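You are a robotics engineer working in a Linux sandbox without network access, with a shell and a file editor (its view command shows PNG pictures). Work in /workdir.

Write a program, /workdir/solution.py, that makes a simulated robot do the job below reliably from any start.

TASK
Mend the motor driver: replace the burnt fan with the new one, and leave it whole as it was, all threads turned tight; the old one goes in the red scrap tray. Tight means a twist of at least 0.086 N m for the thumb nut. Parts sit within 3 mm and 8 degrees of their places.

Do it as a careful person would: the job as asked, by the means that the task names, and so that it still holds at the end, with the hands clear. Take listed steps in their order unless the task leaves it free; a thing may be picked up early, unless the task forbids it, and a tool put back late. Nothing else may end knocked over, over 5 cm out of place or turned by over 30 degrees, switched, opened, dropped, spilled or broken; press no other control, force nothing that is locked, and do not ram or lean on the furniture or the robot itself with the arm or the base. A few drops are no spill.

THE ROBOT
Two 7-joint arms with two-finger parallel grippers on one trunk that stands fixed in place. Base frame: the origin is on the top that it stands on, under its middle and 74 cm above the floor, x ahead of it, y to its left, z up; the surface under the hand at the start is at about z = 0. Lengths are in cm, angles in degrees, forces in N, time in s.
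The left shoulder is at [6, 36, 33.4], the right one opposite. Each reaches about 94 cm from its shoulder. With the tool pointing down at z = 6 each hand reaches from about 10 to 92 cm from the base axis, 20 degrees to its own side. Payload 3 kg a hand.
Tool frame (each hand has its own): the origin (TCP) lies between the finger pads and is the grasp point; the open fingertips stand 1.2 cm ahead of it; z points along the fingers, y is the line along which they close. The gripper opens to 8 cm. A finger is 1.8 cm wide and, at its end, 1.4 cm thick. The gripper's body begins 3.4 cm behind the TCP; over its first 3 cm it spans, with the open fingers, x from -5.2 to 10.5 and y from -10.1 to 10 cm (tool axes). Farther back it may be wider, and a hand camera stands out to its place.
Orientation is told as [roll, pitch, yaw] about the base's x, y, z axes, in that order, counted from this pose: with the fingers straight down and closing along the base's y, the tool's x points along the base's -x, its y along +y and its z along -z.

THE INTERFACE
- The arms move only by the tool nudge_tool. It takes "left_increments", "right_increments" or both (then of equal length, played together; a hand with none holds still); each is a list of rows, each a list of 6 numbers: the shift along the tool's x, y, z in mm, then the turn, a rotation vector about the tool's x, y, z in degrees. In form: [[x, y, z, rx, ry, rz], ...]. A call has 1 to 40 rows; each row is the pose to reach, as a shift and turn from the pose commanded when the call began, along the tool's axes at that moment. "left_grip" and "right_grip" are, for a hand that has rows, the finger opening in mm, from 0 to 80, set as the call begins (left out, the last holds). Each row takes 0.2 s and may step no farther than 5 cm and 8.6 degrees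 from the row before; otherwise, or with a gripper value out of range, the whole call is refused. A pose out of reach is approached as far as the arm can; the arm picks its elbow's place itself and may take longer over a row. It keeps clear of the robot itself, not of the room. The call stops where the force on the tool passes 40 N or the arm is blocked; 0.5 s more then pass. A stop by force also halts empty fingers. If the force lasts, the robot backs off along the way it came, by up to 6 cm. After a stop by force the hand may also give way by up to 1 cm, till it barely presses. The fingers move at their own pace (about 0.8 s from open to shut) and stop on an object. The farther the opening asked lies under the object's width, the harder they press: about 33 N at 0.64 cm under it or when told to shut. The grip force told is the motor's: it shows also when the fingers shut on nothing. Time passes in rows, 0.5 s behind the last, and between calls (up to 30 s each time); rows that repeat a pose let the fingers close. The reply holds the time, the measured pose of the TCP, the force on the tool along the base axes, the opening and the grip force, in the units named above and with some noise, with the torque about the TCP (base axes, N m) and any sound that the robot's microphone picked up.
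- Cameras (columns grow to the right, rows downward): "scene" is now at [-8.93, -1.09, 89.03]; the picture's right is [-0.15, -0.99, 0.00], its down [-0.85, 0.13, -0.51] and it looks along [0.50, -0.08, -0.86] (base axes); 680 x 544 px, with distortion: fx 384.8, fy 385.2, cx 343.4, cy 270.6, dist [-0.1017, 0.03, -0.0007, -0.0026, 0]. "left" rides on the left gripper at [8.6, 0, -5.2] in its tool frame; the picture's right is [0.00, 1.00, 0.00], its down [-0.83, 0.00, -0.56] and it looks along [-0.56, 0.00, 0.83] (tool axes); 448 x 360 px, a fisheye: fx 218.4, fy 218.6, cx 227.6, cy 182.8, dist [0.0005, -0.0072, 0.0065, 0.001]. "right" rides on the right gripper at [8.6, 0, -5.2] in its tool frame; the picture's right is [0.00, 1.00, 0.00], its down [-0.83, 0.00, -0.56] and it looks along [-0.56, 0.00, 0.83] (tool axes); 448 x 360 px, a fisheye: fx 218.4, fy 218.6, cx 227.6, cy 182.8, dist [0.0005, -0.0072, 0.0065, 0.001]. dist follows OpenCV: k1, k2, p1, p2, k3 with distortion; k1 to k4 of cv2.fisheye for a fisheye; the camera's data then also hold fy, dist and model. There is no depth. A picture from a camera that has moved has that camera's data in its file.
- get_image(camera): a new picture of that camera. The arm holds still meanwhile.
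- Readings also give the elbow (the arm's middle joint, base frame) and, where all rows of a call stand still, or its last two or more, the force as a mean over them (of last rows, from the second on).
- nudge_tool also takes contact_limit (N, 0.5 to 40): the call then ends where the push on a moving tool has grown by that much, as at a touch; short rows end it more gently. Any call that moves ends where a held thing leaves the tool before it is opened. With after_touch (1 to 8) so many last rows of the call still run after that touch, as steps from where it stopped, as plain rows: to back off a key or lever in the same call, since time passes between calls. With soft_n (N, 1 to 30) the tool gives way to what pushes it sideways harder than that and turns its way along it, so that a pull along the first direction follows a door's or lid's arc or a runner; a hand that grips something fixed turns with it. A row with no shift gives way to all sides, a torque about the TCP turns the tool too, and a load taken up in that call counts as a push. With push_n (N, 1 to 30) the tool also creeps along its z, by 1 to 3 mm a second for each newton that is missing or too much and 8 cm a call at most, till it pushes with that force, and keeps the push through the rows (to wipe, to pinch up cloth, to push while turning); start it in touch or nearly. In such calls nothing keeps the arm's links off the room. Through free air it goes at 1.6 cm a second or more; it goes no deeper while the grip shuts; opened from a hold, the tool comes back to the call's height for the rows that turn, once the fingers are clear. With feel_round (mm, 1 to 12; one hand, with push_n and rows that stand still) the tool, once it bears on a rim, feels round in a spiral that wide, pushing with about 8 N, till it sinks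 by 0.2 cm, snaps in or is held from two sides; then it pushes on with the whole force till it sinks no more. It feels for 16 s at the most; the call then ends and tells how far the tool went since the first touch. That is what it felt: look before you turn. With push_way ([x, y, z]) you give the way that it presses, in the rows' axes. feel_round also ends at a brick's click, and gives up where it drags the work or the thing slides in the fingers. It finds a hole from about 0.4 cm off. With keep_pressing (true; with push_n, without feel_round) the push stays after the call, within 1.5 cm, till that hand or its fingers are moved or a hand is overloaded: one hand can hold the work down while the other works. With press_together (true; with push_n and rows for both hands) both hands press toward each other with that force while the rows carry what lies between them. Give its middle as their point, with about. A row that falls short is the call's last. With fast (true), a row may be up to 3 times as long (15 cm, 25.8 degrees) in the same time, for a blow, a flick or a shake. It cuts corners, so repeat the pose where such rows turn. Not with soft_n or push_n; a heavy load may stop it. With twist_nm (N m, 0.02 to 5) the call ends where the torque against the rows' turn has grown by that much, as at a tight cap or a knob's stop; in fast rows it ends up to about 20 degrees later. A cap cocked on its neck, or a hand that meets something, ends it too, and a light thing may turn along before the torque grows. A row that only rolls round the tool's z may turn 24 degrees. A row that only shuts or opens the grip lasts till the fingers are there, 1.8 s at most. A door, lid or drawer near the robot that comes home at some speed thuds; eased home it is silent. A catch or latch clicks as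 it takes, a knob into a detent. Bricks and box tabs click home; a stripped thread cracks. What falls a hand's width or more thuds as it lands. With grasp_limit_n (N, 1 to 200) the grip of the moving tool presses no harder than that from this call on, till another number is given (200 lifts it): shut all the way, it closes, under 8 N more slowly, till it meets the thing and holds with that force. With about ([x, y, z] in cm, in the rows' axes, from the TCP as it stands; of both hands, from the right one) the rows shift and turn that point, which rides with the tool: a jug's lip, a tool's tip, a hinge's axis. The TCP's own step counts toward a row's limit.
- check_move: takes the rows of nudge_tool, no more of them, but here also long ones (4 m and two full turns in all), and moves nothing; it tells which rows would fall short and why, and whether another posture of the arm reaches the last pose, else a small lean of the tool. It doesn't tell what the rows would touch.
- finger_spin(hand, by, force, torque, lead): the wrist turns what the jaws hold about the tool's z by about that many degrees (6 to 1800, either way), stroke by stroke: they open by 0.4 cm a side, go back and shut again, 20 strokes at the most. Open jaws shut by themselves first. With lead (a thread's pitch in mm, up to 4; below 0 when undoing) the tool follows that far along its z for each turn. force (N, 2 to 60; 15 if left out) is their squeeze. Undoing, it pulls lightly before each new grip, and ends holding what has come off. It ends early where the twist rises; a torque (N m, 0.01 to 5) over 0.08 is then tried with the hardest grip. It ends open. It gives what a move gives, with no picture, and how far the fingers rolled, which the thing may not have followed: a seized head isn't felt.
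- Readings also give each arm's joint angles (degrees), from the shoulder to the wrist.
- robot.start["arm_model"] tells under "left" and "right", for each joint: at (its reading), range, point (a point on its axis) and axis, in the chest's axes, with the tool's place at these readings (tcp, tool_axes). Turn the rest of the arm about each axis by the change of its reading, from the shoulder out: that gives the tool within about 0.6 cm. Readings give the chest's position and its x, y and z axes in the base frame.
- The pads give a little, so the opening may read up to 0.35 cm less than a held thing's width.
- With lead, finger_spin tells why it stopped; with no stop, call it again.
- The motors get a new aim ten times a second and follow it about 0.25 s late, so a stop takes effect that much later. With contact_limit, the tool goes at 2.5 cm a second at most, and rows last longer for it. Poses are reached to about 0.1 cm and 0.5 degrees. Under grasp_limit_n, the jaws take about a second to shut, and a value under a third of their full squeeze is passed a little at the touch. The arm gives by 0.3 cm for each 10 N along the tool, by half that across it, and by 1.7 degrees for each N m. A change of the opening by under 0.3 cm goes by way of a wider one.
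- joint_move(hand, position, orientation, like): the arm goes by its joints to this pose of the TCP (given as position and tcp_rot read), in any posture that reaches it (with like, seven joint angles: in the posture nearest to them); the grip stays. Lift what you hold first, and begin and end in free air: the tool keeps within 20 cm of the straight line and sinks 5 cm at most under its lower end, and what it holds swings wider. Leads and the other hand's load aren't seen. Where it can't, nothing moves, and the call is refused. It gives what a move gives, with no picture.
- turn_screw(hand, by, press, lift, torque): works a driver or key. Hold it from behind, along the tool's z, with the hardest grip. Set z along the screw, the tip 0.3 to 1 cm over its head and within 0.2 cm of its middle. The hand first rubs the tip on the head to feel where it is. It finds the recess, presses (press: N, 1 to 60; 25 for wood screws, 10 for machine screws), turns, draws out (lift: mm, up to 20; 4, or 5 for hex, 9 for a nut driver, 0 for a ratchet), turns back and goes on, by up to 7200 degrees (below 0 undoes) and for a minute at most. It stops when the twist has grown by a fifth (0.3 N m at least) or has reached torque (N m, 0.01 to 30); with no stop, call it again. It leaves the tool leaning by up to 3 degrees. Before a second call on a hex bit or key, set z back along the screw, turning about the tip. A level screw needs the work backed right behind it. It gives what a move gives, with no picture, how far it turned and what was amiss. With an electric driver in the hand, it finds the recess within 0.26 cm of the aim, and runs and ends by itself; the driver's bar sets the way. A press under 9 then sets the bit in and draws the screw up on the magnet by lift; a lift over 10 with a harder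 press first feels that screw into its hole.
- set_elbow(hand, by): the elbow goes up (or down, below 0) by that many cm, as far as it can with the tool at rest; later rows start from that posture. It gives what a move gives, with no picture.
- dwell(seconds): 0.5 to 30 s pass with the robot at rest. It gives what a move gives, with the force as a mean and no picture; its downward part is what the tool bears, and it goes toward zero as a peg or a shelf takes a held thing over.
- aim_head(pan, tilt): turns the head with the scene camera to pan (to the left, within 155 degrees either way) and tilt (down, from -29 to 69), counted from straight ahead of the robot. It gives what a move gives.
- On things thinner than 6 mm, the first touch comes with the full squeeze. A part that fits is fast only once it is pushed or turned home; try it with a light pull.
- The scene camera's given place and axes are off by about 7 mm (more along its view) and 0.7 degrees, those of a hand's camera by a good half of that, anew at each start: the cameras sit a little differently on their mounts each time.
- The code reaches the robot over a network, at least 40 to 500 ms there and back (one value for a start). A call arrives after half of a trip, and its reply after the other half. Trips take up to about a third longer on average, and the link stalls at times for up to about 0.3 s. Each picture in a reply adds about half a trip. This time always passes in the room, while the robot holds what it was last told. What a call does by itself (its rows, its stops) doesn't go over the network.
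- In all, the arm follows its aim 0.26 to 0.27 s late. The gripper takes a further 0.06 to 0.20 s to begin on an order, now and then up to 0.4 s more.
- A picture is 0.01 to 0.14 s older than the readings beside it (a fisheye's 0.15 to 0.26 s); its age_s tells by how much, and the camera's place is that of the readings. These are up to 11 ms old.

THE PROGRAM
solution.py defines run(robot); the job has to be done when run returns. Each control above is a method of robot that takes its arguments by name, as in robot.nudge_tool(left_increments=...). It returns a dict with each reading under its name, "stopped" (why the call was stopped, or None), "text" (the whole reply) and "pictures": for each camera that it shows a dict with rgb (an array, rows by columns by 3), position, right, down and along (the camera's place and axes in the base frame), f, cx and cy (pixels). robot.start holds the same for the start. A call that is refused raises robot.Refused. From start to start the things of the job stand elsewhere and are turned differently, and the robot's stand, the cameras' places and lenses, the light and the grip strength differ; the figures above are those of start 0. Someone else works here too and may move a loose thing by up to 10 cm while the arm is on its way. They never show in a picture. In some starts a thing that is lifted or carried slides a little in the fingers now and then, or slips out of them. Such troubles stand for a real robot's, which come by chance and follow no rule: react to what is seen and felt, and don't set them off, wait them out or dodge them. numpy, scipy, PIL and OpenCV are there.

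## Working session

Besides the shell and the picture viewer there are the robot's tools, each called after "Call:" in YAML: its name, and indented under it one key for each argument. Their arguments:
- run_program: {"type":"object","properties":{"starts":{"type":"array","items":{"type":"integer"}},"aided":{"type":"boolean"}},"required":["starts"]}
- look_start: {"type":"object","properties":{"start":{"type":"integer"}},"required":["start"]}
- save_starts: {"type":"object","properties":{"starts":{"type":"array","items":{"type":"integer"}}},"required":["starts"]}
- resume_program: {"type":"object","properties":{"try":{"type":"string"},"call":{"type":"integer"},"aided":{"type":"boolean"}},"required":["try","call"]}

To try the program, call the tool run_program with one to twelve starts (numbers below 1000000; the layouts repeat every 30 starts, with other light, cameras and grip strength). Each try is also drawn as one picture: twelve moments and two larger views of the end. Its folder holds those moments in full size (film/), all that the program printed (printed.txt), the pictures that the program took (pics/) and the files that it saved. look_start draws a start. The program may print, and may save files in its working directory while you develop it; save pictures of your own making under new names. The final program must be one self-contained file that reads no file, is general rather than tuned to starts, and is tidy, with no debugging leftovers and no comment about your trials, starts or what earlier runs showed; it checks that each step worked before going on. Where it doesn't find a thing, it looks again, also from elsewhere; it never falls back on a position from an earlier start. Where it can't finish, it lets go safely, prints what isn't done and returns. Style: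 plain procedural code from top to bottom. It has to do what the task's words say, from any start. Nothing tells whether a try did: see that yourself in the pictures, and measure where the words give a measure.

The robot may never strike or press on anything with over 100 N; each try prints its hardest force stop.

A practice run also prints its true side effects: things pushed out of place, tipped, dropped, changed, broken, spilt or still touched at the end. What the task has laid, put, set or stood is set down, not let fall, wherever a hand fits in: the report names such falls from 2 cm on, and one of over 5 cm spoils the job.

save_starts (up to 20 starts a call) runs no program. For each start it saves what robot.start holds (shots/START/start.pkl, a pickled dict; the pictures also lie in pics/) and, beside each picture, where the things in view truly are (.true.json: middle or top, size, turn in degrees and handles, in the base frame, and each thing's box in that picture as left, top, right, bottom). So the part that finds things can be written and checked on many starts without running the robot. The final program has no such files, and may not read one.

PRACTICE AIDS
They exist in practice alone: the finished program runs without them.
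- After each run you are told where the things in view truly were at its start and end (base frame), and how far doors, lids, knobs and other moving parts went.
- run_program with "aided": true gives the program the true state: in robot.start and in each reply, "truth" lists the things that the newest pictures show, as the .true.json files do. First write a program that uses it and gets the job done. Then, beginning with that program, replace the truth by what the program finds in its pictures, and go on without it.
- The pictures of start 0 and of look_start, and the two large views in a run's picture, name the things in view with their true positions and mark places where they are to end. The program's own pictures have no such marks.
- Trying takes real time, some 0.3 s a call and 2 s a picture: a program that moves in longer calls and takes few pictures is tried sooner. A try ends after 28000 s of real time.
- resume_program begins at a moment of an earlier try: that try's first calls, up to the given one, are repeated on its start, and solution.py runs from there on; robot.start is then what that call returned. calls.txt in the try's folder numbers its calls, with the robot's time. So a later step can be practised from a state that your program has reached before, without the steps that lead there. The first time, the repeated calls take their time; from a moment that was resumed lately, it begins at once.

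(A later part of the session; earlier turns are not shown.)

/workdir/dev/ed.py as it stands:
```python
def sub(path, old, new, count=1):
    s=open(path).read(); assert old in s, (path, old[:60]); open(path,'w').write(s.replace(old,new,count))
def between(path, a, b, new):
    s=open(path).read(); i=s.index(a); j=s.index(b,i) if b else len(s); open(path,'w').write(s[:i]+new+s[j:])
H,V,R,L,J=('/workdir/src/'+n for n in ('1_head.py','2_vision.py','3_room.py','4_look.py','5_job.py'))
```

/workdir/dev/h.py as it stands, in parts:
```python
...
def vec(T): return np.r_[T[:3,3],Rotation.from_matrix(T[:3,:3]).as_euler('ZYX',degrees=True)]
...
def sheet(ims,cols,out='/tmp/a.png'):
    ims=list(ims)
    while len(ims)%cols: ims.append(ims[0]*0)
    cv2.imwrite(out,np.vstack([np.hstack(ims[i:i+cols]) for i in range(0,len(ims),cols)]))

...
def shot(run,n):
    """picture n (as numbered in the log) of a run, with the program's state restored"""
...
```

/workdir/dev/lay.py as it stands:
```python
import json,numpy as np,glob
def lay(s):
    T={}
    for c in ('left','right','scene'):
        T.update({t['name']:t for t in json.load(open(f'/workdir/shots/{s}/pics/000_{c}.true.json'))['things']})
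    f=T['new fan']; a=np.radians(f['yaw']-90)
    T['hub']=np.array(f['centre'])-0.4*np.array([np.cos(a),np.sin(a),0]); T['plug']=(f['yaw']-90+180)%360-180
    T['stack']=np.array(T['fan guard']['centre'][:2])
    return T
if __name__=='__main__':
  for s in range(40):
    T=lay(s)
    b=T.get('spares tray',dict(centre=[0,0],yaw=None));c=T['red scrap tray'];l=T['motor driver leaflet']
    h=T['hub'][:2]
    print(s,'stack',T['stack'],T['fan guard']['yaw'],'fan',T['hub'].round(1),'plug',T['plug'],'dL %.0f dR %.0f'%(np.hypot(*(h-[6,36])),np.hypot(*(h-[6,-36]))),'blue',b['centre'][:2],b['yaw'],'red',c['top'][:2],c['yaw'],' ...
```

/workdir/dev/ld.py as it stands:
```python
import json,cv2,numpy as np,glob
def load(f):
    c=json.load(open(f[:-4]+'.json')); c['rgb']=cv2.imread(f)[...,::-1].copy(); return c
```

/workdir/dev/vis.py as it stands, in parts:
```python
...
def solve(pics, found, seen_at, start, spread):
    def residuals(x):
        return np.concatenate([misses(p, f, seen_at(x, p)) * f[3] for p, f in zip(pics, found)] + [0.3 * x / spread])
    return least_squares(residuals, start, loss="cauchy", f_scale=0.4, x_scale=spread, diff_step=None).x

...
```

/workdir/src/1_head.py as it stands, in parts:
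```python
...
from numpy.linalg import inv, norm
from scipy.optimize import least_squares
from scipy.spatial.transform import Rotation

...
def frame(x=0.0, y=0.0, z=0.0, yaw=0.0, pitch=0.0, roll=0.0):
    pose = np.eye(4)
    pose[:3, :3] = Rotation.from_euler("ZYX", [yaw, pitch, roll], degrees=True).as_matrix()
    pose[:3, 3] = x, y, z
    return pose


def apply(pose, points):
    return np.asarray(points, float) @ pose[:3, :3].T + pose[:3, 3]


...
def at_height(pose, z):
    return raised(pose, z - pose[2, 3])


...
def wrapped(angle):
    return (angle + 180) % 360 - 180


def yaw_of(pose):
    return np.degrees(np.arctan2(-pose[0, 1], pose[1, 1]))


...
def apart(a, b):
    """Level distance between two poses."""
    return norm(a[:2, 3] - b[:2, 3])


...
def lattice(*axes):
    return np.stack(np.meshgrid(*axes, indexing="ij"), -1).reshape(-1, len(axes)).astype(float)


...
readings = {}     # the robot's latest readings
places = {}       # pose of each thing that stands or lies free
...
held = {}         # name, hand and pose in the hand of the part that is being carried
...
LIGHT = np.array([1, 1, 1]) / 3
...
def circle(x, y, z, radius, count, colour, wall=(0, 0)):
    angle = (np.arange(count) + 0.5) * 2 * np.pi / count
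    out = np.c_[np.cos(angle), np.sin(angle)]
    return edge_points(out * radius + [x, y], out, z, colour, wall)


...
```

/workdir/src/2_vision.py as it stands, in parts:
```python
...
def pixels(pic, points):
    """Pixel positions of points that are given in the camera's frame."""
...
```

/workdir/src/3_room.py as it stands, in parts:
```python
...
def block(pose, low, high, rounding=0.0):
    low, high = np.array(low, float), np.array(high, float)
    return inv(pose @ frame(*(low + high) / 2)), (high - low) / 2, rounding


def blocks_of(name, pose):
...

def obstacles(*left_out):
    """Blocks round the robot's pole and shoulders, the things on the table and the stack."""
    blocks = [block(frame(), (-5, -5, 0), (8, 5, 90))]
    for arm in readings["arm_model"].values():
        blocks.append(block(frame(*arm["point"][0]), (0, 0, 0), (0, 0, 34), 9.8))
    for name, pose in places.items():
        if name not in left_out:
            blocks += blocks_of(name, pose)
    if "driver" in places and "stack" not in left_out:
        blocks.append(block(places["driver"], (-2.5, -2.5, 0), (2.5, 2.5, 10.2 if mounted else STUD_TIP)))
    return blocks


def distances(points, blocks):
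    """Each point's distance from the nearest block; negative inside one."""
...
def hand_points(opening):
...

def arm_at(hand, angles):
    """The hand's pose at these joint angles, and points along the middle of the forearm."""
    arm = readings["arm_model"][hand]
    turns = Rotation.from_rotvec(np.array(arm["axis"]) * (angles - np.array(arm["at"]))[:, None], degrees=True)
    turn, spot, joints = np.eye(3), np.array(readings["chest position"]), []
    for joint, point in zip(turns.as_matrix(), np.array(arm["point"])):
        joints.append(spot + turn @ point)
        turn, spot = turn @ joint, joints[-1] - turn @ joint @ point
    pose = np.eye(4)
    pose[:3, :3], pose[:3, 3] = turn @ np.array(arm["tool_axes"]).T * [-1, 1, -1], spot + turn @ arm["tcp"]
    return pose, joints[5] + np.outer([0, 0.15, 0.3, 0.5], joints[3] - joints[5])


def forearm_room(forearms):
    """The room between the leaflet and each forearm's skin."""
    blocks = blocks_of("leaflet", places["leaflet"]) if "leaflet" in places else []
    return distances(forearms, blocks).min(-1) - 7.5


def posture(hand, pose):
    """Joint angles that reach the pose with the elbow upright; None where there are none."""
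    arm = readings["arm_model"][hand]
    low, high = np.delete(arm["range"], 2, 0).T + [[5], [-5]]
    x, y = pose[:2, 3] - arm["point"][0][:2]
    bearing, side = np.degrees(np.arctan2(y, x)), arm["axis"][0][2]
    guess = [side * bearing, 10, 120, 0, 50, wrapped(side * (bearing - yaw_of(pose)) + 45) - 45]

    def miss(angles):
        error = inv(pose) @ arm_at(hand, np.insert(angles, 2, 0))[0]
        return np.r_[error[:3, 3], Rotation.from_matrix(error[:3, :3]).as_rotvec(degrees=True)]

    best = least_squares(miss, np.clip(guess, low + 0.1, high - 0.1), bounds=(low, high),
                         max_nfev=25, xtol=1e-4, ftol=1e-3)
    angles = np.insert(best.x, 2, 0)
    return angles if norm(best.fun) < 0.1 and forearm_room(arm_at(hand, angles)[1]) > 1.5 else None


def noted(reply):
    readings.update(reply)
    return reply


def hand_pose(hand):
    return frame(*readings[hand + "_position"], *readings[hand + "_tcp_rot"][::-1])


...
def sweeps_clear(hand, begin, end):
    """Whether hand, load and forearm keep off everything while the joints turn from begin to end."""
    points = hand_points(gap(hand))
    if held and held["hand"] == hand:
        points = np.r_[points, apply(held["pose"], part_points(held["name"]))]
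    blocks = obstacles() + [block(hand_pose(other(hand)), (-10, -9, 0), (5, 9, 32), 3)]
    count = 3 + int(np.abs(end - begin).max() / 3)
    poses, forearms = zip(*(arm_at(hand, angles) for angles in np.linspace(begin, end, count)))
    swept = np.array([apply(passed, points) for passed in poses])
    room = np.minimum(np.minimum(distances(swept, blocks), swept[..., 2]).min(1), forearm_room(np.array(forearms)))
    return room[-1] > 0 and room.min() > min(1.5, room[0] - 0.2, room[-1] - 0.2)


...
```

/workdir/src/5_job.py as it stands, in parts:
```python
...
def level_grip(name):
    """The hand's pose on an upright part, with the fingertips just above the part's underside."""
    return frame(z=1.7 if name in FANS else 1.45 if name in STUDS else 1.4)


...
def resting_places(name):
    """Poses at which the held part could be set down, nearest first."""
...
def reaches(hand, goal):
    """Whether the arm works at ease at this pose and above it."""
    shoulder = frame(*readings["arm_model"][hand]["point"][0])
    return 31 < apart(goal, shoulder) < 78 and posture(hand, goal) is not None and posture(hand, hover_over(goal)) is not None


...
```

```bash
cd /workdir && cat > /tmp/t.py <<'E'
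exec(open('/workdir/dev/h.py').read())
pic=shot('023_start8',37)
rng=np.random.default_rng(0)
def joints(hand,angles):
    arm = readings["arm_model"][hand]
    turns = Rotation.from_rotvec(np.array(arm["axis"]) * (angles - np.array(arm["at"]))[:, None], degrees=True)
    turn, spot, js = np.eye(3), np.array(readings["chest position"]), []
    for joint, point in zip(turns.as_matrix(), np.array(arm["point"])):
        js.append(spot + turn @ point)
        turn, spot = turn @ joint, js[-1] - turn @ joint @ point
    return np.array(js)
def sols(hand,pose,n=40):
    arm=readings['arm_model'][hand]; low,high=np.array(arm['range']).T+[[3],[-3]]
    out=[]
    for i in range(n):
        g=rng.uniform(low,high)
        def miss(a):
            e=inv(pose)@arm_at(hand,a)[0]
            return np.r_[e[:3,3],Rotation.from_matrix(e[:3,:3]).as_rotvec(degrees=True),0.003*a[2],0.01*(a[3]-100)]
        b=least_squares(miss,g,bounds=(low,high),max_nfev=80)
        if norm(b.fun[:6])<0.1 and not any(np.abs(b.x-o).max()<15 for o in out): out.append(b.x)
    return out
print(vec(places['new fan']) if 'new fan' in places else None)
print(joints('left',np.array(readings['left_joint angles'])).round(1))
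for yaw in (0,180):
  for lean in (0,-20,30):
    pose=frame(3.54,22.18,1,-70.6+yaw,lean)@frame(z=0.7)
    for hand in ('left','right'):
        for a in sols(hand,pose,16):
            j=joints(hand,a); print(yaw,lean,hand,a.round(0),'elbow',j[3].round(0),'wrist',j[5].round(0))
E
time python3 /tmp/t.py
```

```text
[ 12.22578948  22.91226267   0.         -76.94002421   0.          -0.        ]
[[ 6.  36.  33.4]
 [ 6.  36.  33.4]
 [ 4.1 22.9 62.1]
 [ 4.9 30.3 65.6]
 [ 8.9 69.3 68.6]
 [ 8.9 69.3 68.6]
 [ 9.9 78.  57.9]]
0 0 left [  82.   17.    6.  168. -161.    5. -182.] elbow [ 8. 19. 61.] wrist [ 7. 14. 22.]
0 0 left [ 118.   17.   -6.  168.  161.    5. -119.] elbow [-1. 21. 61.] wrist [-2. 16. 22.]
0 0 right [-149.  -72. -115.  111.  -81.   61. -153.] elbow [ 29. -14.  40.] wrist [10. 16. 22.]
0 0 right [  62.   43.   29.  115.  -39.   32. -171.] elbow [ 15. -11.  52.] wrist [ 8. 14. 22.]
0 -20 right [  94.   44.    0.  100.   -6.   55. -191.] elbow [ 4. -8. 50.] wrist [ 2. 21. 24.]
0 -20 right [  54.   58.   46.   97.  -48.   69. -167.] elbow [19. -8. 45.] wrist [ 6. 22. 24.]
0 -20 right [ -62.  -48.  154.  100.   18.   57. -206.] elbow [-4. -9. 49.] wrist [-0. 21. 24.]
0 30 left [ 18. -64. 114. 171.  89.  84. -37.] elbow [-25.  38.  44.] wrist [ 0. 16. 23.]
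0 30 left [ 153.  -73. -119.  171.  -87.   79.   65.] elbow [37. 44. 39.] wrist [14. 18. 21.]
0 30 left [-37.  89.  58. 171. -94.  97.  65.] elbow [36. 49. 29.] wrist [14. 18. 21.]
0 30 left [-159.   70.  -66.  171.   92.   90.  -37.] elbow [-26.  40.  41.] wrist [ 0. 16. 23.]
0 30 right [ 102.   46.  -23.  122.  -61.  -30. -135.] elbow [ 4. -8. 50.] wrist [15.  9. 16.]
0 30 right [-110.  -42. -161.  132.   -2.  -19. -206.] elbow [ 13. -10.  52.] wrist [ 6.  4. 16.]
0 30 right [-13. -88. 110. 126. 131.  65.  99.] elbow [-23. -21.  32.] wrist [-1.  8. 19.]
0 30 right [ 48.  58.  54. 122.  61. -30.  79.] elbow [ 21. -10.  46.] wrist [-2. 11. 20.]
0 30 right [  68.   46.   18.  104. -159.   -6.  -51.] elbow [14. -9. 50.] wrist [12. 19. 22.]
0 30 right [-161.  -77. -118.  121. -118.   35. -134.] elbow [ 34. -19.  37.] wrist [15.  9. 16.]
0 30 right [ 97.  39.   1. 115. 118.   6.  52.] elbow [  3. -10.  53.] wrist [-1. 14. 22.]
0 30 right [127.  43. -30. 119. 115.  22.  69.] elbow [ -7. -12.  52.] wrist [-2. 12. 21.]
180 0 left [118.  17.  -6. 168. 161.   5.  61.] elbow [-1. 21. 61.] wrist [-2. 16. 22.]
180 0 left [  82.   17.    6.  168. -161.    5.   -2.] elbow [ 8. 19. 61.] wrist [ 7. 14. 22.]
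180 0 right [-28. -68. 118. 112.  77.  57. -60.] elbow [-18. -15.  42.] wrist [-2. 15. 22.]
180 0 right [-19. -96. 100. 111.  99.  83. -61.] elbow [-21. -18.  29.] wrist [-2. 16. 22.]
180 0 right [ 40.  58.  53. 112. -66.  47.  23.] elbow [ 24. -12.  46.] wrist [ 9. 16. 22.]
180 0 right [-149.  -71. -115.  111.  -80.   60.   27.] elbow [ 29. -13.  40.] wrist [10. 16. 22.]
180 0 right [114.  40. -20. 117.  27.  28. -35.] elbow [ -2. -11.  53.] wrist [ 1. 14. 22.]
180 0 right [ 68.  41.  23. 116. -31.  29.   4.] elbow [ 13. -10.  52.] wrist [ 7. 14. 22.]
180 -20 left [  85.   29.   -2.  155. -161.  -17.   -7.] elbow [ 8. 13. 57.] wrist [10.  8. 18.]
180 -20 left [ 68.  31.  25. 154. 161. -17.  41.] elbow [11. 14. 57.] wrist [ 3.  7. 19.]
180 -20 right [113.  39. -14. 120.  80.  11. -84.] elbow [ -2. -11.  53.] wrist [-2. 12. 21.]
180 -20 right [ 54.  45.  28. 120. -76.   8.  37.] elbow [ 19. -11.  51.] wrist [13. 11. 19.]
180 -20 right [  77.   49.   19.   94.  161.  -21. -185.] elbow [10. -7. 48.] wrist [ 4. 23. 24.]
180 -20 right [127.  43. -29. 119.  89.  20. -86.] elbow [ -7. -12.  52.] wrist [-2. 12. 21.]
180 -20 right [-12. -96. 105. 123. 122.  74. -70.] elbow [-23. -22.  28.] wrist [-1. 10. 20.]
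180 -20 right [-151.  -64. -125.  119.  -97.   31.   40.] elbow [ 29. -15.  43.] wrist [13. 11. 19.]
180 -20 right [-161.  -81. -113.  120. -107.   48.   36.] elbow [ 34. -19.  35.] wrist [13. 11. 19.]
180 30 right [-34. -96.  98.  84.  73. 102. -49.] elbow [-16. -12.  29.] wrist [-5. 25. 22.]
180 30 right [-134.  -86. -107.   84.  -74.  102.   19.] elbow [22. -8. 33.] wrist [ 5. 26. 24.]
180 30 right [ 96.  50.  -2.  89.  -6.  70. -11.] elbow [ 3. -7. 47.] wrist [ 1. 25. 24.]
180 30 right [130.  63. -45.  88.  32.  76. -33.] elbow [-9. -9. 43.] wrist [-2. 25. 23.]
real	0m21.502s
user	0m21.408s
sys	0m0.100s
```

```bash
cd /workdir && cat > /tmp/t.py <<'E'
exec(open('/workdir/dev/h.py').read())
pic=shot('023_start11',36)
for k,v in places.items(): print(k,vec(v).round(1))
del places['new fan']
held.update(name='new fan',hand='right',pose=frame(-0.21,0,-1.72,0,15,0),width=4.92)
name='new fan'; blocks=obstacles(); grip=inv(held['pose'])
import matplotlib; matplotlib.use('Agg'); import matplotlib.pyplot as plt
plt.figure(figsize=(14,8))
g=lattice(np.arange(-5,66,0.5),np.arange(-52,60,0.5),[0.5]); d=distances(g,blocks); plt.plot(g[d<0,1],g[d<0,0],'k.',ms=2)
for pose in resting_places(name):
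    r=distances(apply(pose@grip,hand_points(5.9)),blocks).min()>1.2
    rr=reaches('right',pose@grip)
    l=[(distances(apply(pose@frame(yaw=y)@level_grip(name),hand_points(6.2)),blocks).min()>1.2, reaches('left',pose@frame(yaw=y)@level_grip(name))) for y in (0,180)]
    o=apply(pose,[[0.5,0,0]])[0]
    c='g' if r and rr and any(a and b for a,b in l) else 'r' if not rr else 'b' if not any(b for a,b in l) else 'orange'
    plt.plot(o[1],o[0],'.',color=c)
plt.gca().invert_xaxis(); plt.axis('equal'); plt.tight_layout(); plt.savefig('/tmp/a.png',dpi=80)
E
time python3 /tmp/t.py
```

```text
driver [27.1 -3.7  0.   0.1 -0.   0. ]
leaflet [40.9  2.7  0.  16.8 -0.  -0. ]
scrap tray [ 23.4 -22.    0.   28.2  -0.    0. ]
spares tray [25.7 22.9  0.   0.5 -0.  -0. ]
new fan [  8.9  20.7   0.  138.5  -0.   -0. ]
near nut [ 34.1 -12.1  -0.    4.7  -0.   -0. ]
far nut [ 34.  -18.   -0.    0.9   0.    0. ]
guard [13.9 -9.9 -0.  -0.1  0.  -0. ]
filter [ 40.1 -22.    0.    0.3   0.    0. ]
burnt fan [ 23.4 -22.1   0.4  -1.8  -0.    0. ]Traceback (most recent call last):
  File "/tmp/t.py", line 7, in <module>
    import matplotlib; matplotlib.use('Agg'); import matplotlib.pyplot as plt
    ^^^^^^^^^^^^^^^^^
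ModuleNotFoundError: No module named 'matplotlib'

real	0m1.001s
user	0m1.107s
sys	0m0.108s
```

View /tmp/a.png

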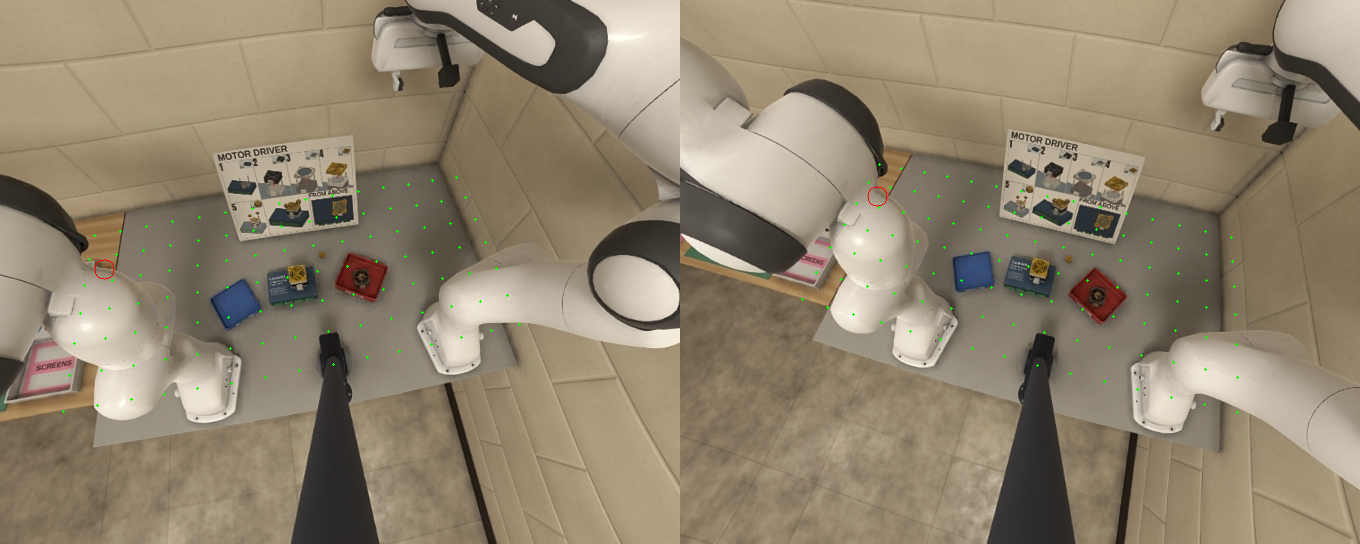

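```bash
cd /workdir && cat >> dev/h.py <<'E'
def plan_map(sc=9):
    """top view of the obstacles; returns image and a function from x,y to pixel"""
    im=np.full((85*sc,135*sc,3),255,np.uint8); px=lambda x,y:(int((78-y)*sc),int((72-x)*sc))
    for z,c in ((12,(215,215,215)),(0.5,(90,90,90))):
        g=lattice(np.arange(-12,70,0.25),np.arange(-55,75,0.25),[z]); d=distances(g,obstacles())
        for p in g[d<0]: cv2.circle(im,px(*p[:2]),1,c,-1)
    for x in range(0,70,10): cv2.putText(im,str(x),px(x,77),0,0.4,(0,0,0))
    for y in range(-50,80,10): cv2.putText(im,str(y),px(-12,y),0,0.4,(0,0,0))
    return im,px
E
cat > /tmp/t.py <<'E'
exec(open('/workdir/dev/h.py').read())
pic=shot('023_start11',36)
del places['new fan']
held.update(name='new fan',hand='right',pose=frame(-0.21,0,-1.72,0,15,0),width=4.92)
name='new fan'; blocks=obstacles(); grip=inv(held['pose'])
im,px=plan_map()
for pose in resting_places(name):
    r=distances(apply(pose@grip,hand_points(5.9)),blocks).min()>1.2
    rr=reaches('right',pose@grip)
    l=[(distances(apply(pose@frame(yaw=y)@level_grip(name),hand_points(6.2)),blocks).min()>1.2, reaches('left',pose@frame(yaw=y)@level_grip(name))) for y in (0,180)]
    o=apply(pose,[[0.5,0,0]])[0]
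    c=(0,200,0) if r and rr and any(a and b for a,b in l) else (0,0,255) if not rr else (255,0,0) if not any(b for a,b in l) else (0,160,255)
    cv2.circle(im,px(*o[:2]),2,c,-1)
cv2.imwrite('/tmp/a.png',im)
E
time python3 /tmp/t.py
```

```text
real	0m46.227s
user	0m47.506s
sys	0m0.176s
```

View /tmp/a.png

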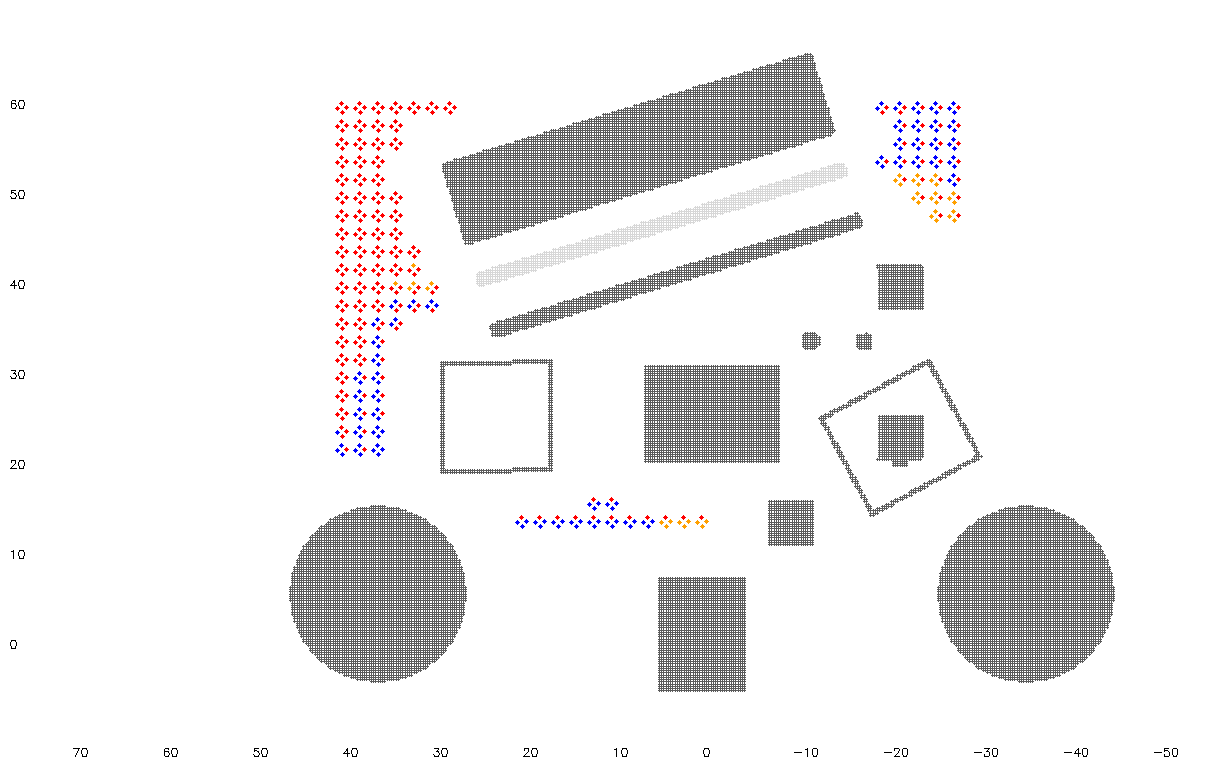

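```bash
cd /workdir && cat > /tmp/t.py <<'E'
exec(open('/workdir/dev/h.py').read())
ims=[]
def dots(im,pic,pts,c,sc):
    q=apply(inv(pic['place']),np.array(pts,float))
    for u,p in zip(pixels(pic,q),q):
        if p[2]>0: cv2.circle(im,tuple(((u+0.5)*sc).astype(int).tolist()),1,c,-1)
for run,n in (('023_start8',35),('023_start11',35),('023_start8',31),('023_start8',30)):
    pic=shot(run,n); sc=1.5
    im=cv2.resize(pic['rgb'][...,::-1],None,fx=sc,fy=sc,interpolation=cv2.INTER_CUBIC)
    for z,r,c in ((0,9.8,(0,0,255)),(5,7,(0,200,0)),(14,6,(255,0,0)),(20,6,(255,0,255))):
        dots(im,pic,circle(6,36,z,r,60,LIGHT)[:,:3],c,sc)
    dots(im,pic,lattice([-5,0,5],[0],np.arange(0,60,2)),(0,255,255),sc)
    dots(im,pic,lattice([-5,0,5,8],[-5,0,5],[0]),(0,0,255),sc)
    ims.append(im)
sheet(ims,2)
for s in range(0,12): 
    st=pickle.load(open(f'/workdir/shots/{s}/start.pkl','rb')); print(np.round(st['pictures']['scene']['position'],1), st['head pan, tilt'],st['chest position'])
E
python3 /tmp/t.py
```

```text
[-8.9 -1.1 89. ] [-8.8, 59.4] [0.02, 0.0, 33.39]
[-9.7 -0.  88.3] [-0.1, 65.6] [-0.01, 0.01, 33.39]
[-10.7  -3.4  88.2] [-33.2, 66.0] [0.01, 0.01, 33.4]
[-9.9 -1.2 88.2] [-10.8, 66.2] [0.01, -0.02, 33.41]
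[-9.2 -1.5 88.8] [-12.6, 60.8] [0.0, 0.02, 33.4]
[-8.3 -2.1 90. ] [-15.2, 52.3] [0.01, -0.02, 33.39]
[-10.3  -0.9  87.8] [-9.1, 69.9] [-0.0, 0.01, 33.37]
[-10.    0.7  88. ] [6.9, 67.9] [0.01, 0.01, 33.4]
[-10.4   1.7  88. ] [16.6, 68.7] [0.0, -0.0, 33.41]
[-9.2 -0.2 88.7] [-1.7, 62.5] [0.01, 0.01, 33.4]
[-10.   -0.7  88.1] [-7.0, 67.6] [-0.02, 0.01, 33.41]
[-9.4  2.1 88.8] [17.3, 60.9] [0.01, 0.0, 33.42]
```

View /tmp/a.png

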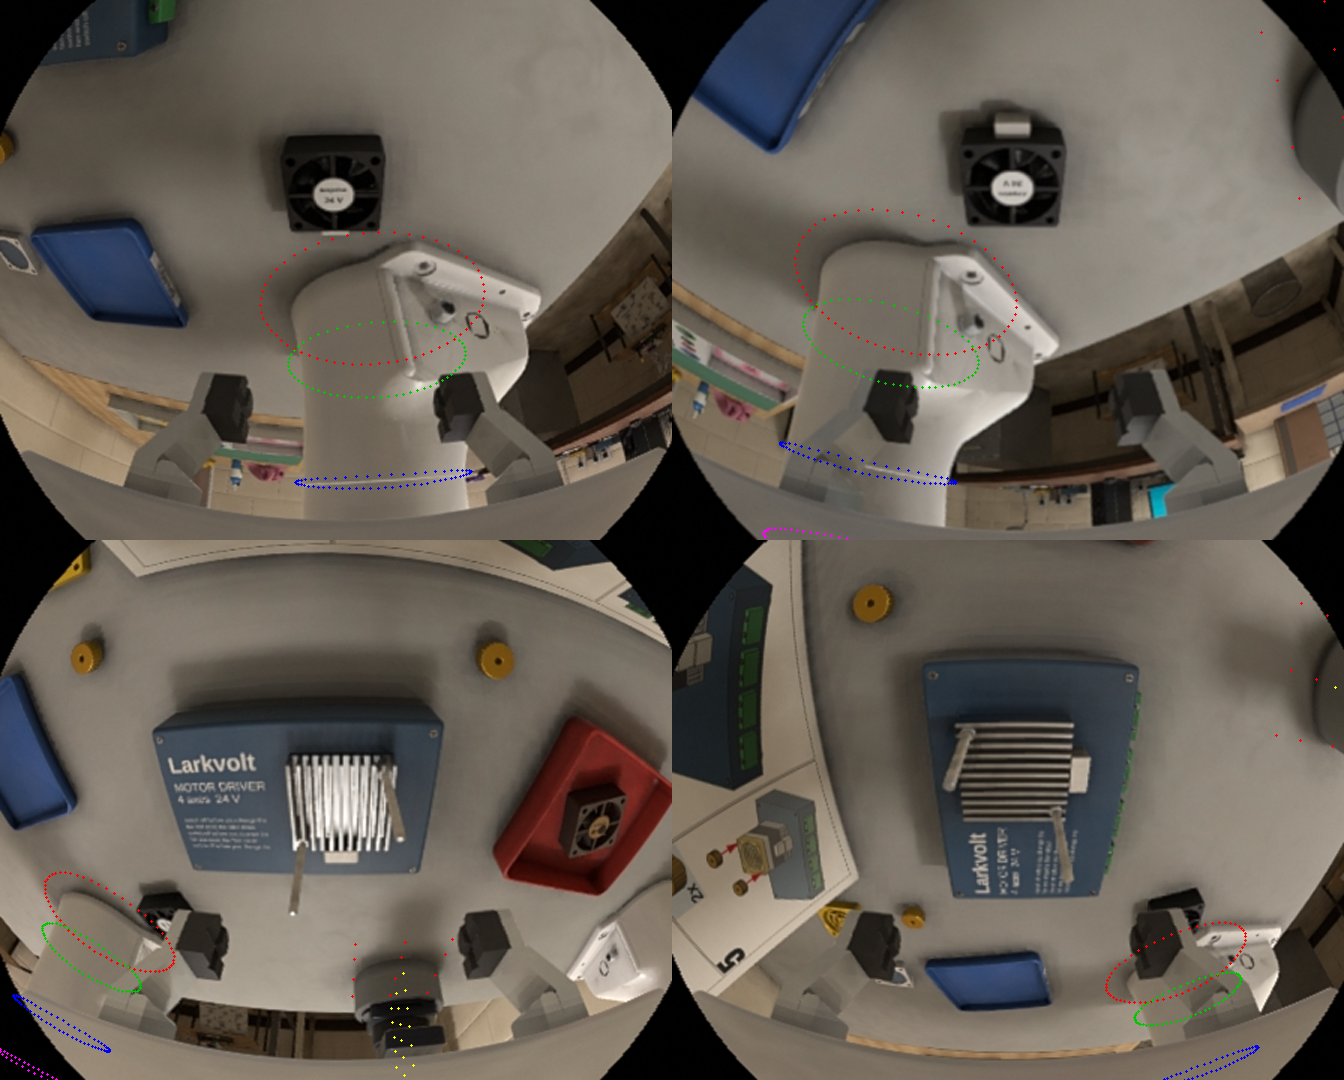

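```bash
cd /workdir && cp -r src src_023 && cat > /tmp/e.py <<'E'
exec(open('/workdir/dev/ed.py').read())
between(R,'def obstacles(','    for name, pose in places.items():','''def neck():
    return block(frame(pitch=-10), (0, 0, 0), (0, 0, 90), 4.8)


def obstacles(*left_out):
    """Blocks round the robot's neck and shoulders, the things on the table and the stack."""
    blocks = [neck()]
    for arm in readings["arm_model"].values():
        foot = frame(*arm["point"][0])
        blocks += [block(foot, (0, 0, 0), (0, 0, 34), 7.3), block(foot, (-16, -9.3, 0), (2.5, 9.3, 3))]
''')
between(R,'def arm_at(','def noted(','''def arm_at(hand, angles):
    """For each row of joint angles: the hand's pose, and the places and the axes of the joints."""
    arm = readings["arm_model"][hand]
    turn, spot, joints, axes = np.tile(np.eye(3), (len(angles), 1, 1)), np.array(readings["chest position"]), [], []
    for axis, point, angle in zip(arm["axis"], arm["point"], (angles - arm["at"]).T):
        joints.append(spot + turn @ point)
        axes.append(turn @ axis)
        turn = turn @ Rotation.from_rotvec(np.outer(angle, axis), degrees=True).as_matrix()
        spot = joints[-1] - turn @ point
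    poses = np.tile(np.eye(4), (len(angles), 1, 1))
    poses[:, :3, :3], poses[:, :3, 3] = turn @ np.array(arm["tool_axes"]).T * [-1, 1, -1], spot + turn @ arm["tcp"]
    return poses, np.stack(joints, 1), np.stack(axes, 1)


def forearm_room(joints):
    """For each posture, the room between the forearm and the leaflet, the neck or the table."""
    middles = joints[:, 5:6] + np.linspace(0, 1, 7)[:, None] * (joints[:, 3:4] - joints[:, 5:6])
    blocks = blocks_of("leaflet", places["leaflet"]) if "leaflet" in places else []
    rooms = distances(middles, blocks) - 7.5, distances(middles, [neck()]) - 6, middles[..., 2] - 12
    return np.min(rooms, axis=(0, 2))


def posture(hand, pose):
    """Joint angles that reach the pose, if possible with upright elbow and straight wrist; None if there are none."""
    arm, now = readings["arm_model"][hand], readings[hand + "_joint angles"]
    low, high = np.array(arm["range"]).T + np.outer([1, -1], [5, 5, 5, 1.5, 5, 5, 5])
    x, y = pose[:2, 3] - arm["point"][0][:2]
    bearing = arm["axis"][0][2] * np.degrees(np.arctan2(y, x))
    heading = bearing - arm["axis"][0][2] * yaw_of(pose)
    angles = np.array([[bearing - elbow / 2, 20, elbow, 130, wrist, 50 - abs(wrist) / 4, heading - wrist]
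                       for elbow in (0, -20, 20, -45, 45) for wrist in (0, -140, 140)])
    for _ in range(16):
        poses, joints, axes = arm_at(hand, angles)
        turns = Rotation.from_matrix(pose[:3, :3] @ poses[:, :3, :3].transpose(0, 2, 1)).as_rotvec()
        misses = np.c_[pose[:3, 3] - poses[:, :3, 3], 30 * turns]
        slopes = np.concatenate([np.cross(axes, poses[:, None, :3, 3] - joints), 30 * axes], 2)
        slopes[:, 2] = 0
        change = slopes @ np.linalg.solve(slopes.transpose(0, 2, 1) @ slopes + 0.5 * np.eye(6), misses[..., None])
        angles = wrapped(angles + np.degrees(change[..., 0]).clip(-25, 25) - (low + high) / 2) + (low + high) / 2
    good = (norm(misses, axis=1) < 0.1) & ((low < angles) & (angles < high)).all(1) & (forearm_room(joints) > 1.5)
    keep_wrist = 2 if apart(pose, hand_pose(hand)) < 3 else 0.1
    return min(angles[good], key=lambda option: strain(option) + keep_wrist * abs(option[4] - now[4]), default=None)


def strain(angles):
    """How far a posture is from an upright elbow and a straight wrist."""
    return abs(angles[2]) + abs(angles[4])


''')
sub(R,'''    poses, forearms = zip(*(arm_at(hand, angles) for angles in np.linspace(begin, end, count)))
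''','''    poses, joints, _ = arm_at(hand, np.linspace(begin, end, count))
''')
sub(R,'forearm_room(np.array(forearms))','forearm_room(joints)')
sub(H,'from scipy.optimize import least_squares\n','')
E
python3 /tmp/e.py; cat > /tmp/t.py <<'E'
exec(open('/workdir/dev/h.py').read())
pic=shot('023_start11',36)
del places['new fan']
t=time.time(); n=0
ims=[]
for hand in ('left','right'):
  im,px=plan_map(6)
  for x,y in lattice(np.arange(-4,66,3.),np.arange(-50,76,3.)):
    for yaw in (0,90,180,270):
        p=frame(x,y,1.7,yaw)
        a=posture(hand,p); b=posture(hand,at_height(p,13)) if a is not None else None; n+=1+(a is not None)
        c=(200,200,200) if a is None else (0,0,255) if b is None else (0,180,0) if strain(a)+strain(b)<10 else (255,0,0) if abs(a[4]-b[4])<60 and abs(a[4])>90 else (255,200,0) if abs(a[4]-b[4])<60 else (0,160,255)
        o=apply(p,[[0.7,0,0]])[0]; cv2.circle(im,px(*o[:2]),2,c,-1)
  ims.append(im)
print((time.time()-t)/n)
sheet(ims,1)
E
time python3 /tmp/t.py
```

```text
0.015436039876638885
real	3m22.553s
user	3m25.177s
sys	0m0.224s
```

View /tmp/a.png

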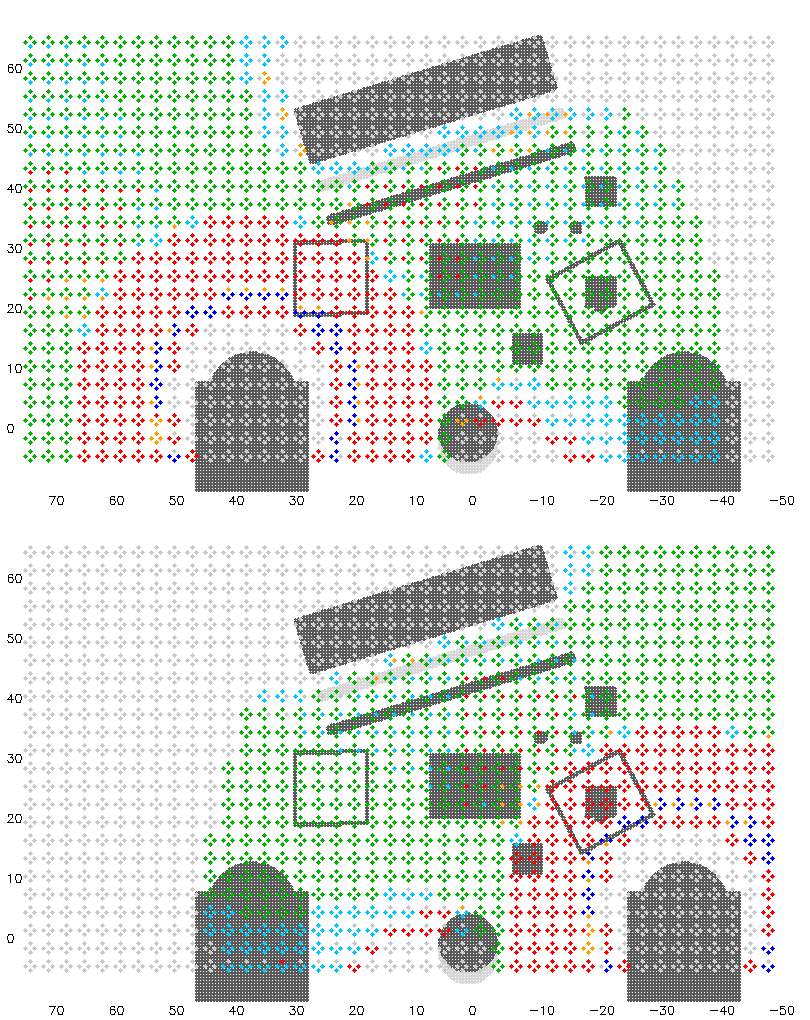

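```bash
cd /workdir && cat > /tmp/e.py <<'E'
exec(open('/workdir/dev/ed.py').read())
between(R,'    angles = np.array([[bearing - elbow','    for _ in range(16)','''    guesses = [(2, elbow, 0) for elbow in (0, -25, 25, -50, 50)]
    guesses += [(4, elbow, side * wrist) for wrist in (30, 70, 120, 150) for side in (-1, 1) for elbow in (-40, 40)]
    angles = np.array([[bearing - elbow / 2, 20, elbow, 130, wrist, 50 - abs(wrist) / 2.5, heading - wrist]
                       for _, elbow, wrist in guesses])
''')
sub(R,'        slopes[:, 2] = 0\n','        slopes[range(len(guesses)), [fixed for fixed, _, _ in guesses]] = 0\n')
E
python3 /tmp/e.py; cat > /tmp/t.py <<'E'
exec(open('/workdir/dev/h.py').read())
pic=shot('023_start11',36)
del places['new fan']
for r in (14,16,18,21,24,27,29,31):
  for yaw in (0,180):
    print(r,yaw,end=' ')
    for z in (1.7,4.5,13,19):
        a=posture('left',frame(6+r*0.6,36-r*0.8,z,yaw)); print('|',None if a is None else a.round().astype(int),end=' ')
    print()
for yaw in range(-180,180,20): print(yaw,posture('left',frame(28,6,13,yaw)), posture('left',frame(28,6,1.7,yaw)))
E
time python3 /tmp/t.py
```

```text
14 0 | [  19   17   13  170 -150    7 -178] | [  36    8   -1  172 -150    0 -175] | None | None 
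14 180 | [  19   17   13  170 -150    7    2] | [  36    8   -1  172 -150    0    5] | None | None 
16 0 | [  29   17    7  167 -150    4 -174] | [  46   10   -8  168 -150   -3 -172] | [  -5  -18   45  170 -150  -25 -169] | None 
16 180 | [  29   17    7  167 -150    4    6] | [  46   10   -8  168 -150   -3    8] | [  -5  -18   45  170 -150  -25   11] | None 
18 0 | [  37   18    2  163 -150    1 -171] | [ 79   8  -1 172 120   0 -42] | [ -12  -16   53  167 -150  -26 -168] | None 
18 180 | [  37   18    2  163 -150    1    9] | [  28    8    1  172 -120    0  -32] | [ -12  -16   53  167 -150  -26   12] | None 
21 0 | [ 93  18 -17 166 120   6 -43] | [ 50  10  25 170 107  -4 -32] | [ -27  -14   70  161 -150  -27 -165] | None 
21 180 | [  13   18   17  166 -120    6  -31] | [  56   10  -25  170 -107   -4  -41] | [ -27  -14   70  161 -150  -27   15] | None 
24 0 | [ 90  27 -50 170 -68 -22 110] | [  77   17  -40  160 -120  -13 -201] | None | None 
24 180 | [ 90  27 -50 170 -68 -22 -70] | [  77   17  -40  160 -120  -13  -21] | None | None 
27 0 | [ 66  18 -25 170 -49 -10  91] | [  8  10  26 169 -70   5 104] | None | [110 -80 -71 171 -70  83 101] 
27 180 | [ 66  18 -25 170 -49 -10 -89] | [  8  10  26 169 -70   5 -76] | None | [110 -80 -71 171 -70  83 -79] 
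29 0 | [ 53  16   0 171   0  -7  53] | [ 43   8   1 172 -30   0  74] | [112 -48 -78 170 -70  51  99] | [ 92 -44 -50 171 -44  50  84] 
29 180 | [  53   16    0  171    0   -7 -127] | [  43    8    1  172  -30    0 -106] | [112 -48 -78 170 -70  51 -81] | [ 92 -44 -50 171 -44  50 -96] 
31 0 | [ 53  17   0 168   0  -4  53] | [ 53   9   0 170   0   1  53] | [ 53 -15   0 172   0  22  53] | [ 53 -28   0 171   0  37  53] 
31 180 | [  53   17    0  168    0   -4 -127] | [  53    9    0  170    0    1 -127] | [  53  -15    0  172    0   22 -127] | [  53  -28    0  171    0   37 -127] 
-180 [  53.75828818   -4.91870432    0.          161.39114086    0.00162493   23.52450695 -126.23118598] [  53.75263865   19.71185099    0.          157.69811485   -0.02179758    2.58790531 -126.21366449]
-160 [  53.75828818   -4.91870432    0.          161.39114086    0.00162493   23.52450695 -106.23118598] [  53.75263865   19.71185099    0.          157.69811485   -0.02179758    2.58790531 -106.21366449]
-140 [ 53.75828818  -4.91870432   0.         161.39114086   0.00162493  23.52450695 -86.23118598] [ 53.75263865  19.71185099   0.         157.69811485  -0.02179758   2.58790531 -86.21366449]
-120 [ 53.75828818  -4.91870432   0.         161.39114086   0.00162493  23.52450695 -66.23118598] [ 53.75263865  19.71185099   0.         157.69811485  -0.02179758   2.58790531 -66.21366449]
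-100 [ 53.75828818  -4.91870432   0.         161.39114086   0.00162493  23.52450695 -46.23118598] [ 53.75263865  19.71185099   0.         157.69811485  -0.02179758   2.58790531 -46.21366449]
-80 [ 53.75828818  -4.91870432   0.         161.39114086   0.00162493  23.52450695 -26.23118598] [ 53.75263865  19.71185099   0.         157.69811485  -0.02179758   2.58790531 -26.21366449]
-60 [ 53.75828818  -4.91870432   0.         161.39114086   0.00162493  23.52450695  -6.23118598] [ 53.75263865  19.71185099   0.         157.69811485  -0.02179758   2.58790531  -6.21366449]
-40 [ 53.75828818  -4.91870432   0.         161.39114086   0.00162493  23.52450695  13.76881402] [ 53.75263865  19.71185099   0.         157.69811485  -0.02179758   2.58790531  13.78633551]
-20 [ 53.75828818  -4.91870432   0.         161.39114086   0.00162493  23.52450695  33.76881402] [ 53.75263865  19.71185099   0.         157.69811485  -0.02179758   2.58790531  33.78633551]
0 [ 53.75828818  -4.91870432   0.         161.39114086   0.00162493  23.52450695  53.76881402] [ 53.75263865  19.71185099   0.         157.69811485  -0.02179758   2.58790531  53.78633551]
20 [ 53.75828818  -4.91870432   0.         161.39114086   0.00162493  23.52450695  73.76881402] [ 53.75263865  19.71185099   0.         157.69811485  -0.02179758   2.58790531  73.78633551]
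40 [ 53.75828818  -4.91870432   0.         161.39114086   0.00162493  23.52450695  93.76881402] [ 53.75263865  19.71185099   0.         157.69811485  -0.02179758   2.58790531  93.78633551]
60 [ 53.75828818  -4.91870432   0.         161.39114086   0.00162493  23.52450695 113.76881402] [ 53.75263865  19.71185099   0.         157.69811485  -0.02179758   2.58790531 113.78633551]
80 [-13.65137082 -13.66699555  73.957005   160.02979763  30.          27.00102582 112.65258465] [  40.90520824   20.34434786    5.83576539  156.23319736  -30.            4.05937403 -203.6710881 ]
100 [  77.45227894   -5.37981868  -25.          161.34168475   -5.66642616   23.63801066 -202.24508717] [  40.90520824   20.34434786    5.83576539  156.23319736  -30.            4.05937403 -183.6710881 ]
120 [  53.75828818   -4.91870432    0.          161.39114086    0.00162493   23.52450695 -186.23118598] [  53.75263865   19.71185099    0.          157.69811485   -0.02179758    2.58790531 -186.21366449]
140 [  53.75828818   -4.91870432    0.          161.39114086    0.00162493   23.52450695 -166.23118598] [  53.75263865   19.71185099    0.          157.69811485   -0.02179758    2.58790531 -166.21366449]
160 [  53.75828818   -4.91870432    0.          161.39114086    0.00162493   23.52450695 -146.23118598] [  53.75263865   19.71185099    0.          157.69811485   -0.02179758    2.58790531 -146.21366449]
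real	0m2.628s
user	0m2.683s
sys	0m0.124s
```

```bash
cd /workdir && cat > /tmp/e.py <<'E'
exec(open('/workdir/dev/ed.py').read())
between(R,'def posture(','def noted(','''def posture(hand, pose):
    """Joint angles that reach the pose with the elbow as upright as may be; None where there are none."""
    arm = readings["arm_model"][hand]
    low, high = np.array(arm["range"]).T + np.outer([1, -1], [5, 5, 5, 1.5, 5, 5, 5])
    x, y = pose[:2, 3] - arm["point"][0][:2]
    bearing, side = np.degrees(np.arctan2(y, x)), arm["axis"][0][2]
    angles = np.array([[side * bearing - elbow / 2, 20, elbow, 130, 0, 50, side * (bearing - yaw_of(pose))]
                       for elbow in (0, -25, 25, -50, 50)])
    for _ in range(14):
        poses, joints, axes = arm_at(hand, angles)
        turns = Rotation.from_matrix(pose[:3, :3] @ poses[:, :3, :3].transpose(0, 2, 1)).as_rotvec()
        misses = np.c_[pose[:3, 3] - poses[:, :3, 3], 30 * turns]
        slopes = np.concatenate([np.cross(axes, poses[:, None, :3, 3] - joints), 30 * axes], 2)
        slopes[:, 2] = 0
        change = slopes @ np.linalg.solve(slopes.transpose(0, 2, 1) @ slopes + 0.5 * np.eye(6), misses[..., None])
        angles = wrapped(angles + np.degrees(change[..., 0]).clip(-25, 25) - (low + high) / 2) + (low + high) / 2
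    good = (norm(misses, axis=1) < 0.1) & ((low < angles) & (angles < high)).all(1) & (forearm_room(joints) > 1.5)
    return angles[good][0] if good.any() else None


''')
E
python3 /tmp/e.py; head -30 runs/023_start3/calls.txt; grep -n -v '^ *$' runs/023_start3/printed.txt | sed -n '4,24p' | cut -c1-130; awk '$2>845 && $2<863' runs/023_start3/calls.txt
```

```text
1 7.6 s nudge_tool
2 10.0 s nudge_tool
3 16.4 s joint_move
4 19.1 s joint_move
5 20.6 s dwell
6 21.1 s get_image
7 24.2 s joint_move
8 25.6 s dwell
9 26.1 s get_image
10 30.2 s joint_move
11 31.7 s dwell
12 32.2 s get_image
13 36.4 s joint_move
14 37.9 s dwell
15 38.4 s get_image
16 40.4 s joint_move
17 41.9 s dwell
18 42.4 s get_image
19 48.4 s joint_move
20 49.9 s dwell
21 50.3 s get_image
22 53.0 s joint_move
23 54.5 s dwell
24 55.0 s get_image
25 56.6 s joint_move
26 58.1 s dwell
27 58.5 s get_image
28 60.7 s nudge_tool
29 66.1 s joint_move
30 67.4 s joint_move
4:    10   > calibrate left
5:    16    travel right [42.0,-26.0,54.0,0.0,0.0,0.0] -> None at [41.94,-26.02,53.99,-0.1,-0.2,-0.1] j3 -0 gap 8.00 F[0.5, -0.8, 
6:    19    travel left [31.06,5.96,19.0,-3.21,-0.0,0.0] -> None at [30.99,5.91,19.01,-3.3,-0.1,0.0] j3 1 gap 8.00 F[-0.5, -0.2, 0
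7:    21    picture 1 left new fan (39.1, 7.0, 1.0) y-23.0 t0; dust filter (27.1, 6.3, 7.4) y-90.0 t0; fan guard (27.1, 6.3, 8.3) 
8:    24    travel left [26.79,5.88,13.0,-0.33,-0.0,0.0] -> None at [26.82,5.88,13.0,-0.4,0.1,0.0] j3 5 gap 8.00 F[0.9, -0.1, -0.6
9:    26    picture 2 left 
10:    30    travel left [26.78,3.88,13.0,-90.33,0.0,0.0] -> None at [26.8,3.87,12.97,-90.2,0.2,-0.2] j3 1 gap 8.00 F[-0.3, -0.3, 
11:    32    picture 3 left 
12:    36    travel left [26.79,5.88,13.0,179.67,0.0,-0.0] -> None at [26.82,5.88,13.06,179.5,0.1,0.1] j3 -5 gap 8.00 F[-0.7, 0.7,
13:    38    picture 4 left 
14:    40    travel left [22.19,5.9,14.0,179.67,0.0,-0.0] -> None at [22.19,5.92,13.98,179.7,0.2,0.1] j3 -1 gap 8.00 F[-0.8, 0.4, 
15:    42    picture 5 left 
16:    48    travel left [31.39,5.85,14.0,-0.33,-0.0,0.0] -> None at [31.41,5.84,13.95,-0.2,0.1,0.2] j3 10 gap 8.00 F[0.4, 0.2, 0.
17:    50    picture 6 left 
18:    53    travel left [31.69,9.3,13.0,0.11,-0.0,0.0] -> None at [31.67,9.29,13.0,0.1,0.1,0.2] j3 8 gap 8.00 F[0.9, -0.1, 0.0] T
19:    54    picture 7 left 
20:    54   calibrate left -> [27.09,6.29,0.0,0.11,-0.0,0.0] 
21:    54  > unscrew near nut
22:    57   travel left [31.69,9.3,13.0,0.11,-0.0,0.0] -> None at [31.68,9.27,13.01,0.2,0.1,0.2] j3 8 gap 8.00 F[0.0, 0.1, 0.4] T0
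23:    58   picture 8 left 
24:    58   aligned_by_lid pic [27.09,6.29,0.0,0.11,-0.0,0.0] -> [27.09,6.29,0.0,0.11,-0.0,0.0] 
328 845.1 s get_image
329 846.8 s check_move
330 848.6 s joint_move
331 850.1 s dwell
332 850.6 s get_image
333 852.3 s joint_move
334 854.5 s nudge_tool
335 856.3 s nudge_tool
336 858.6 s nudge_tool
337 860.4 s joint_move
338 861.6 s joint_move
```

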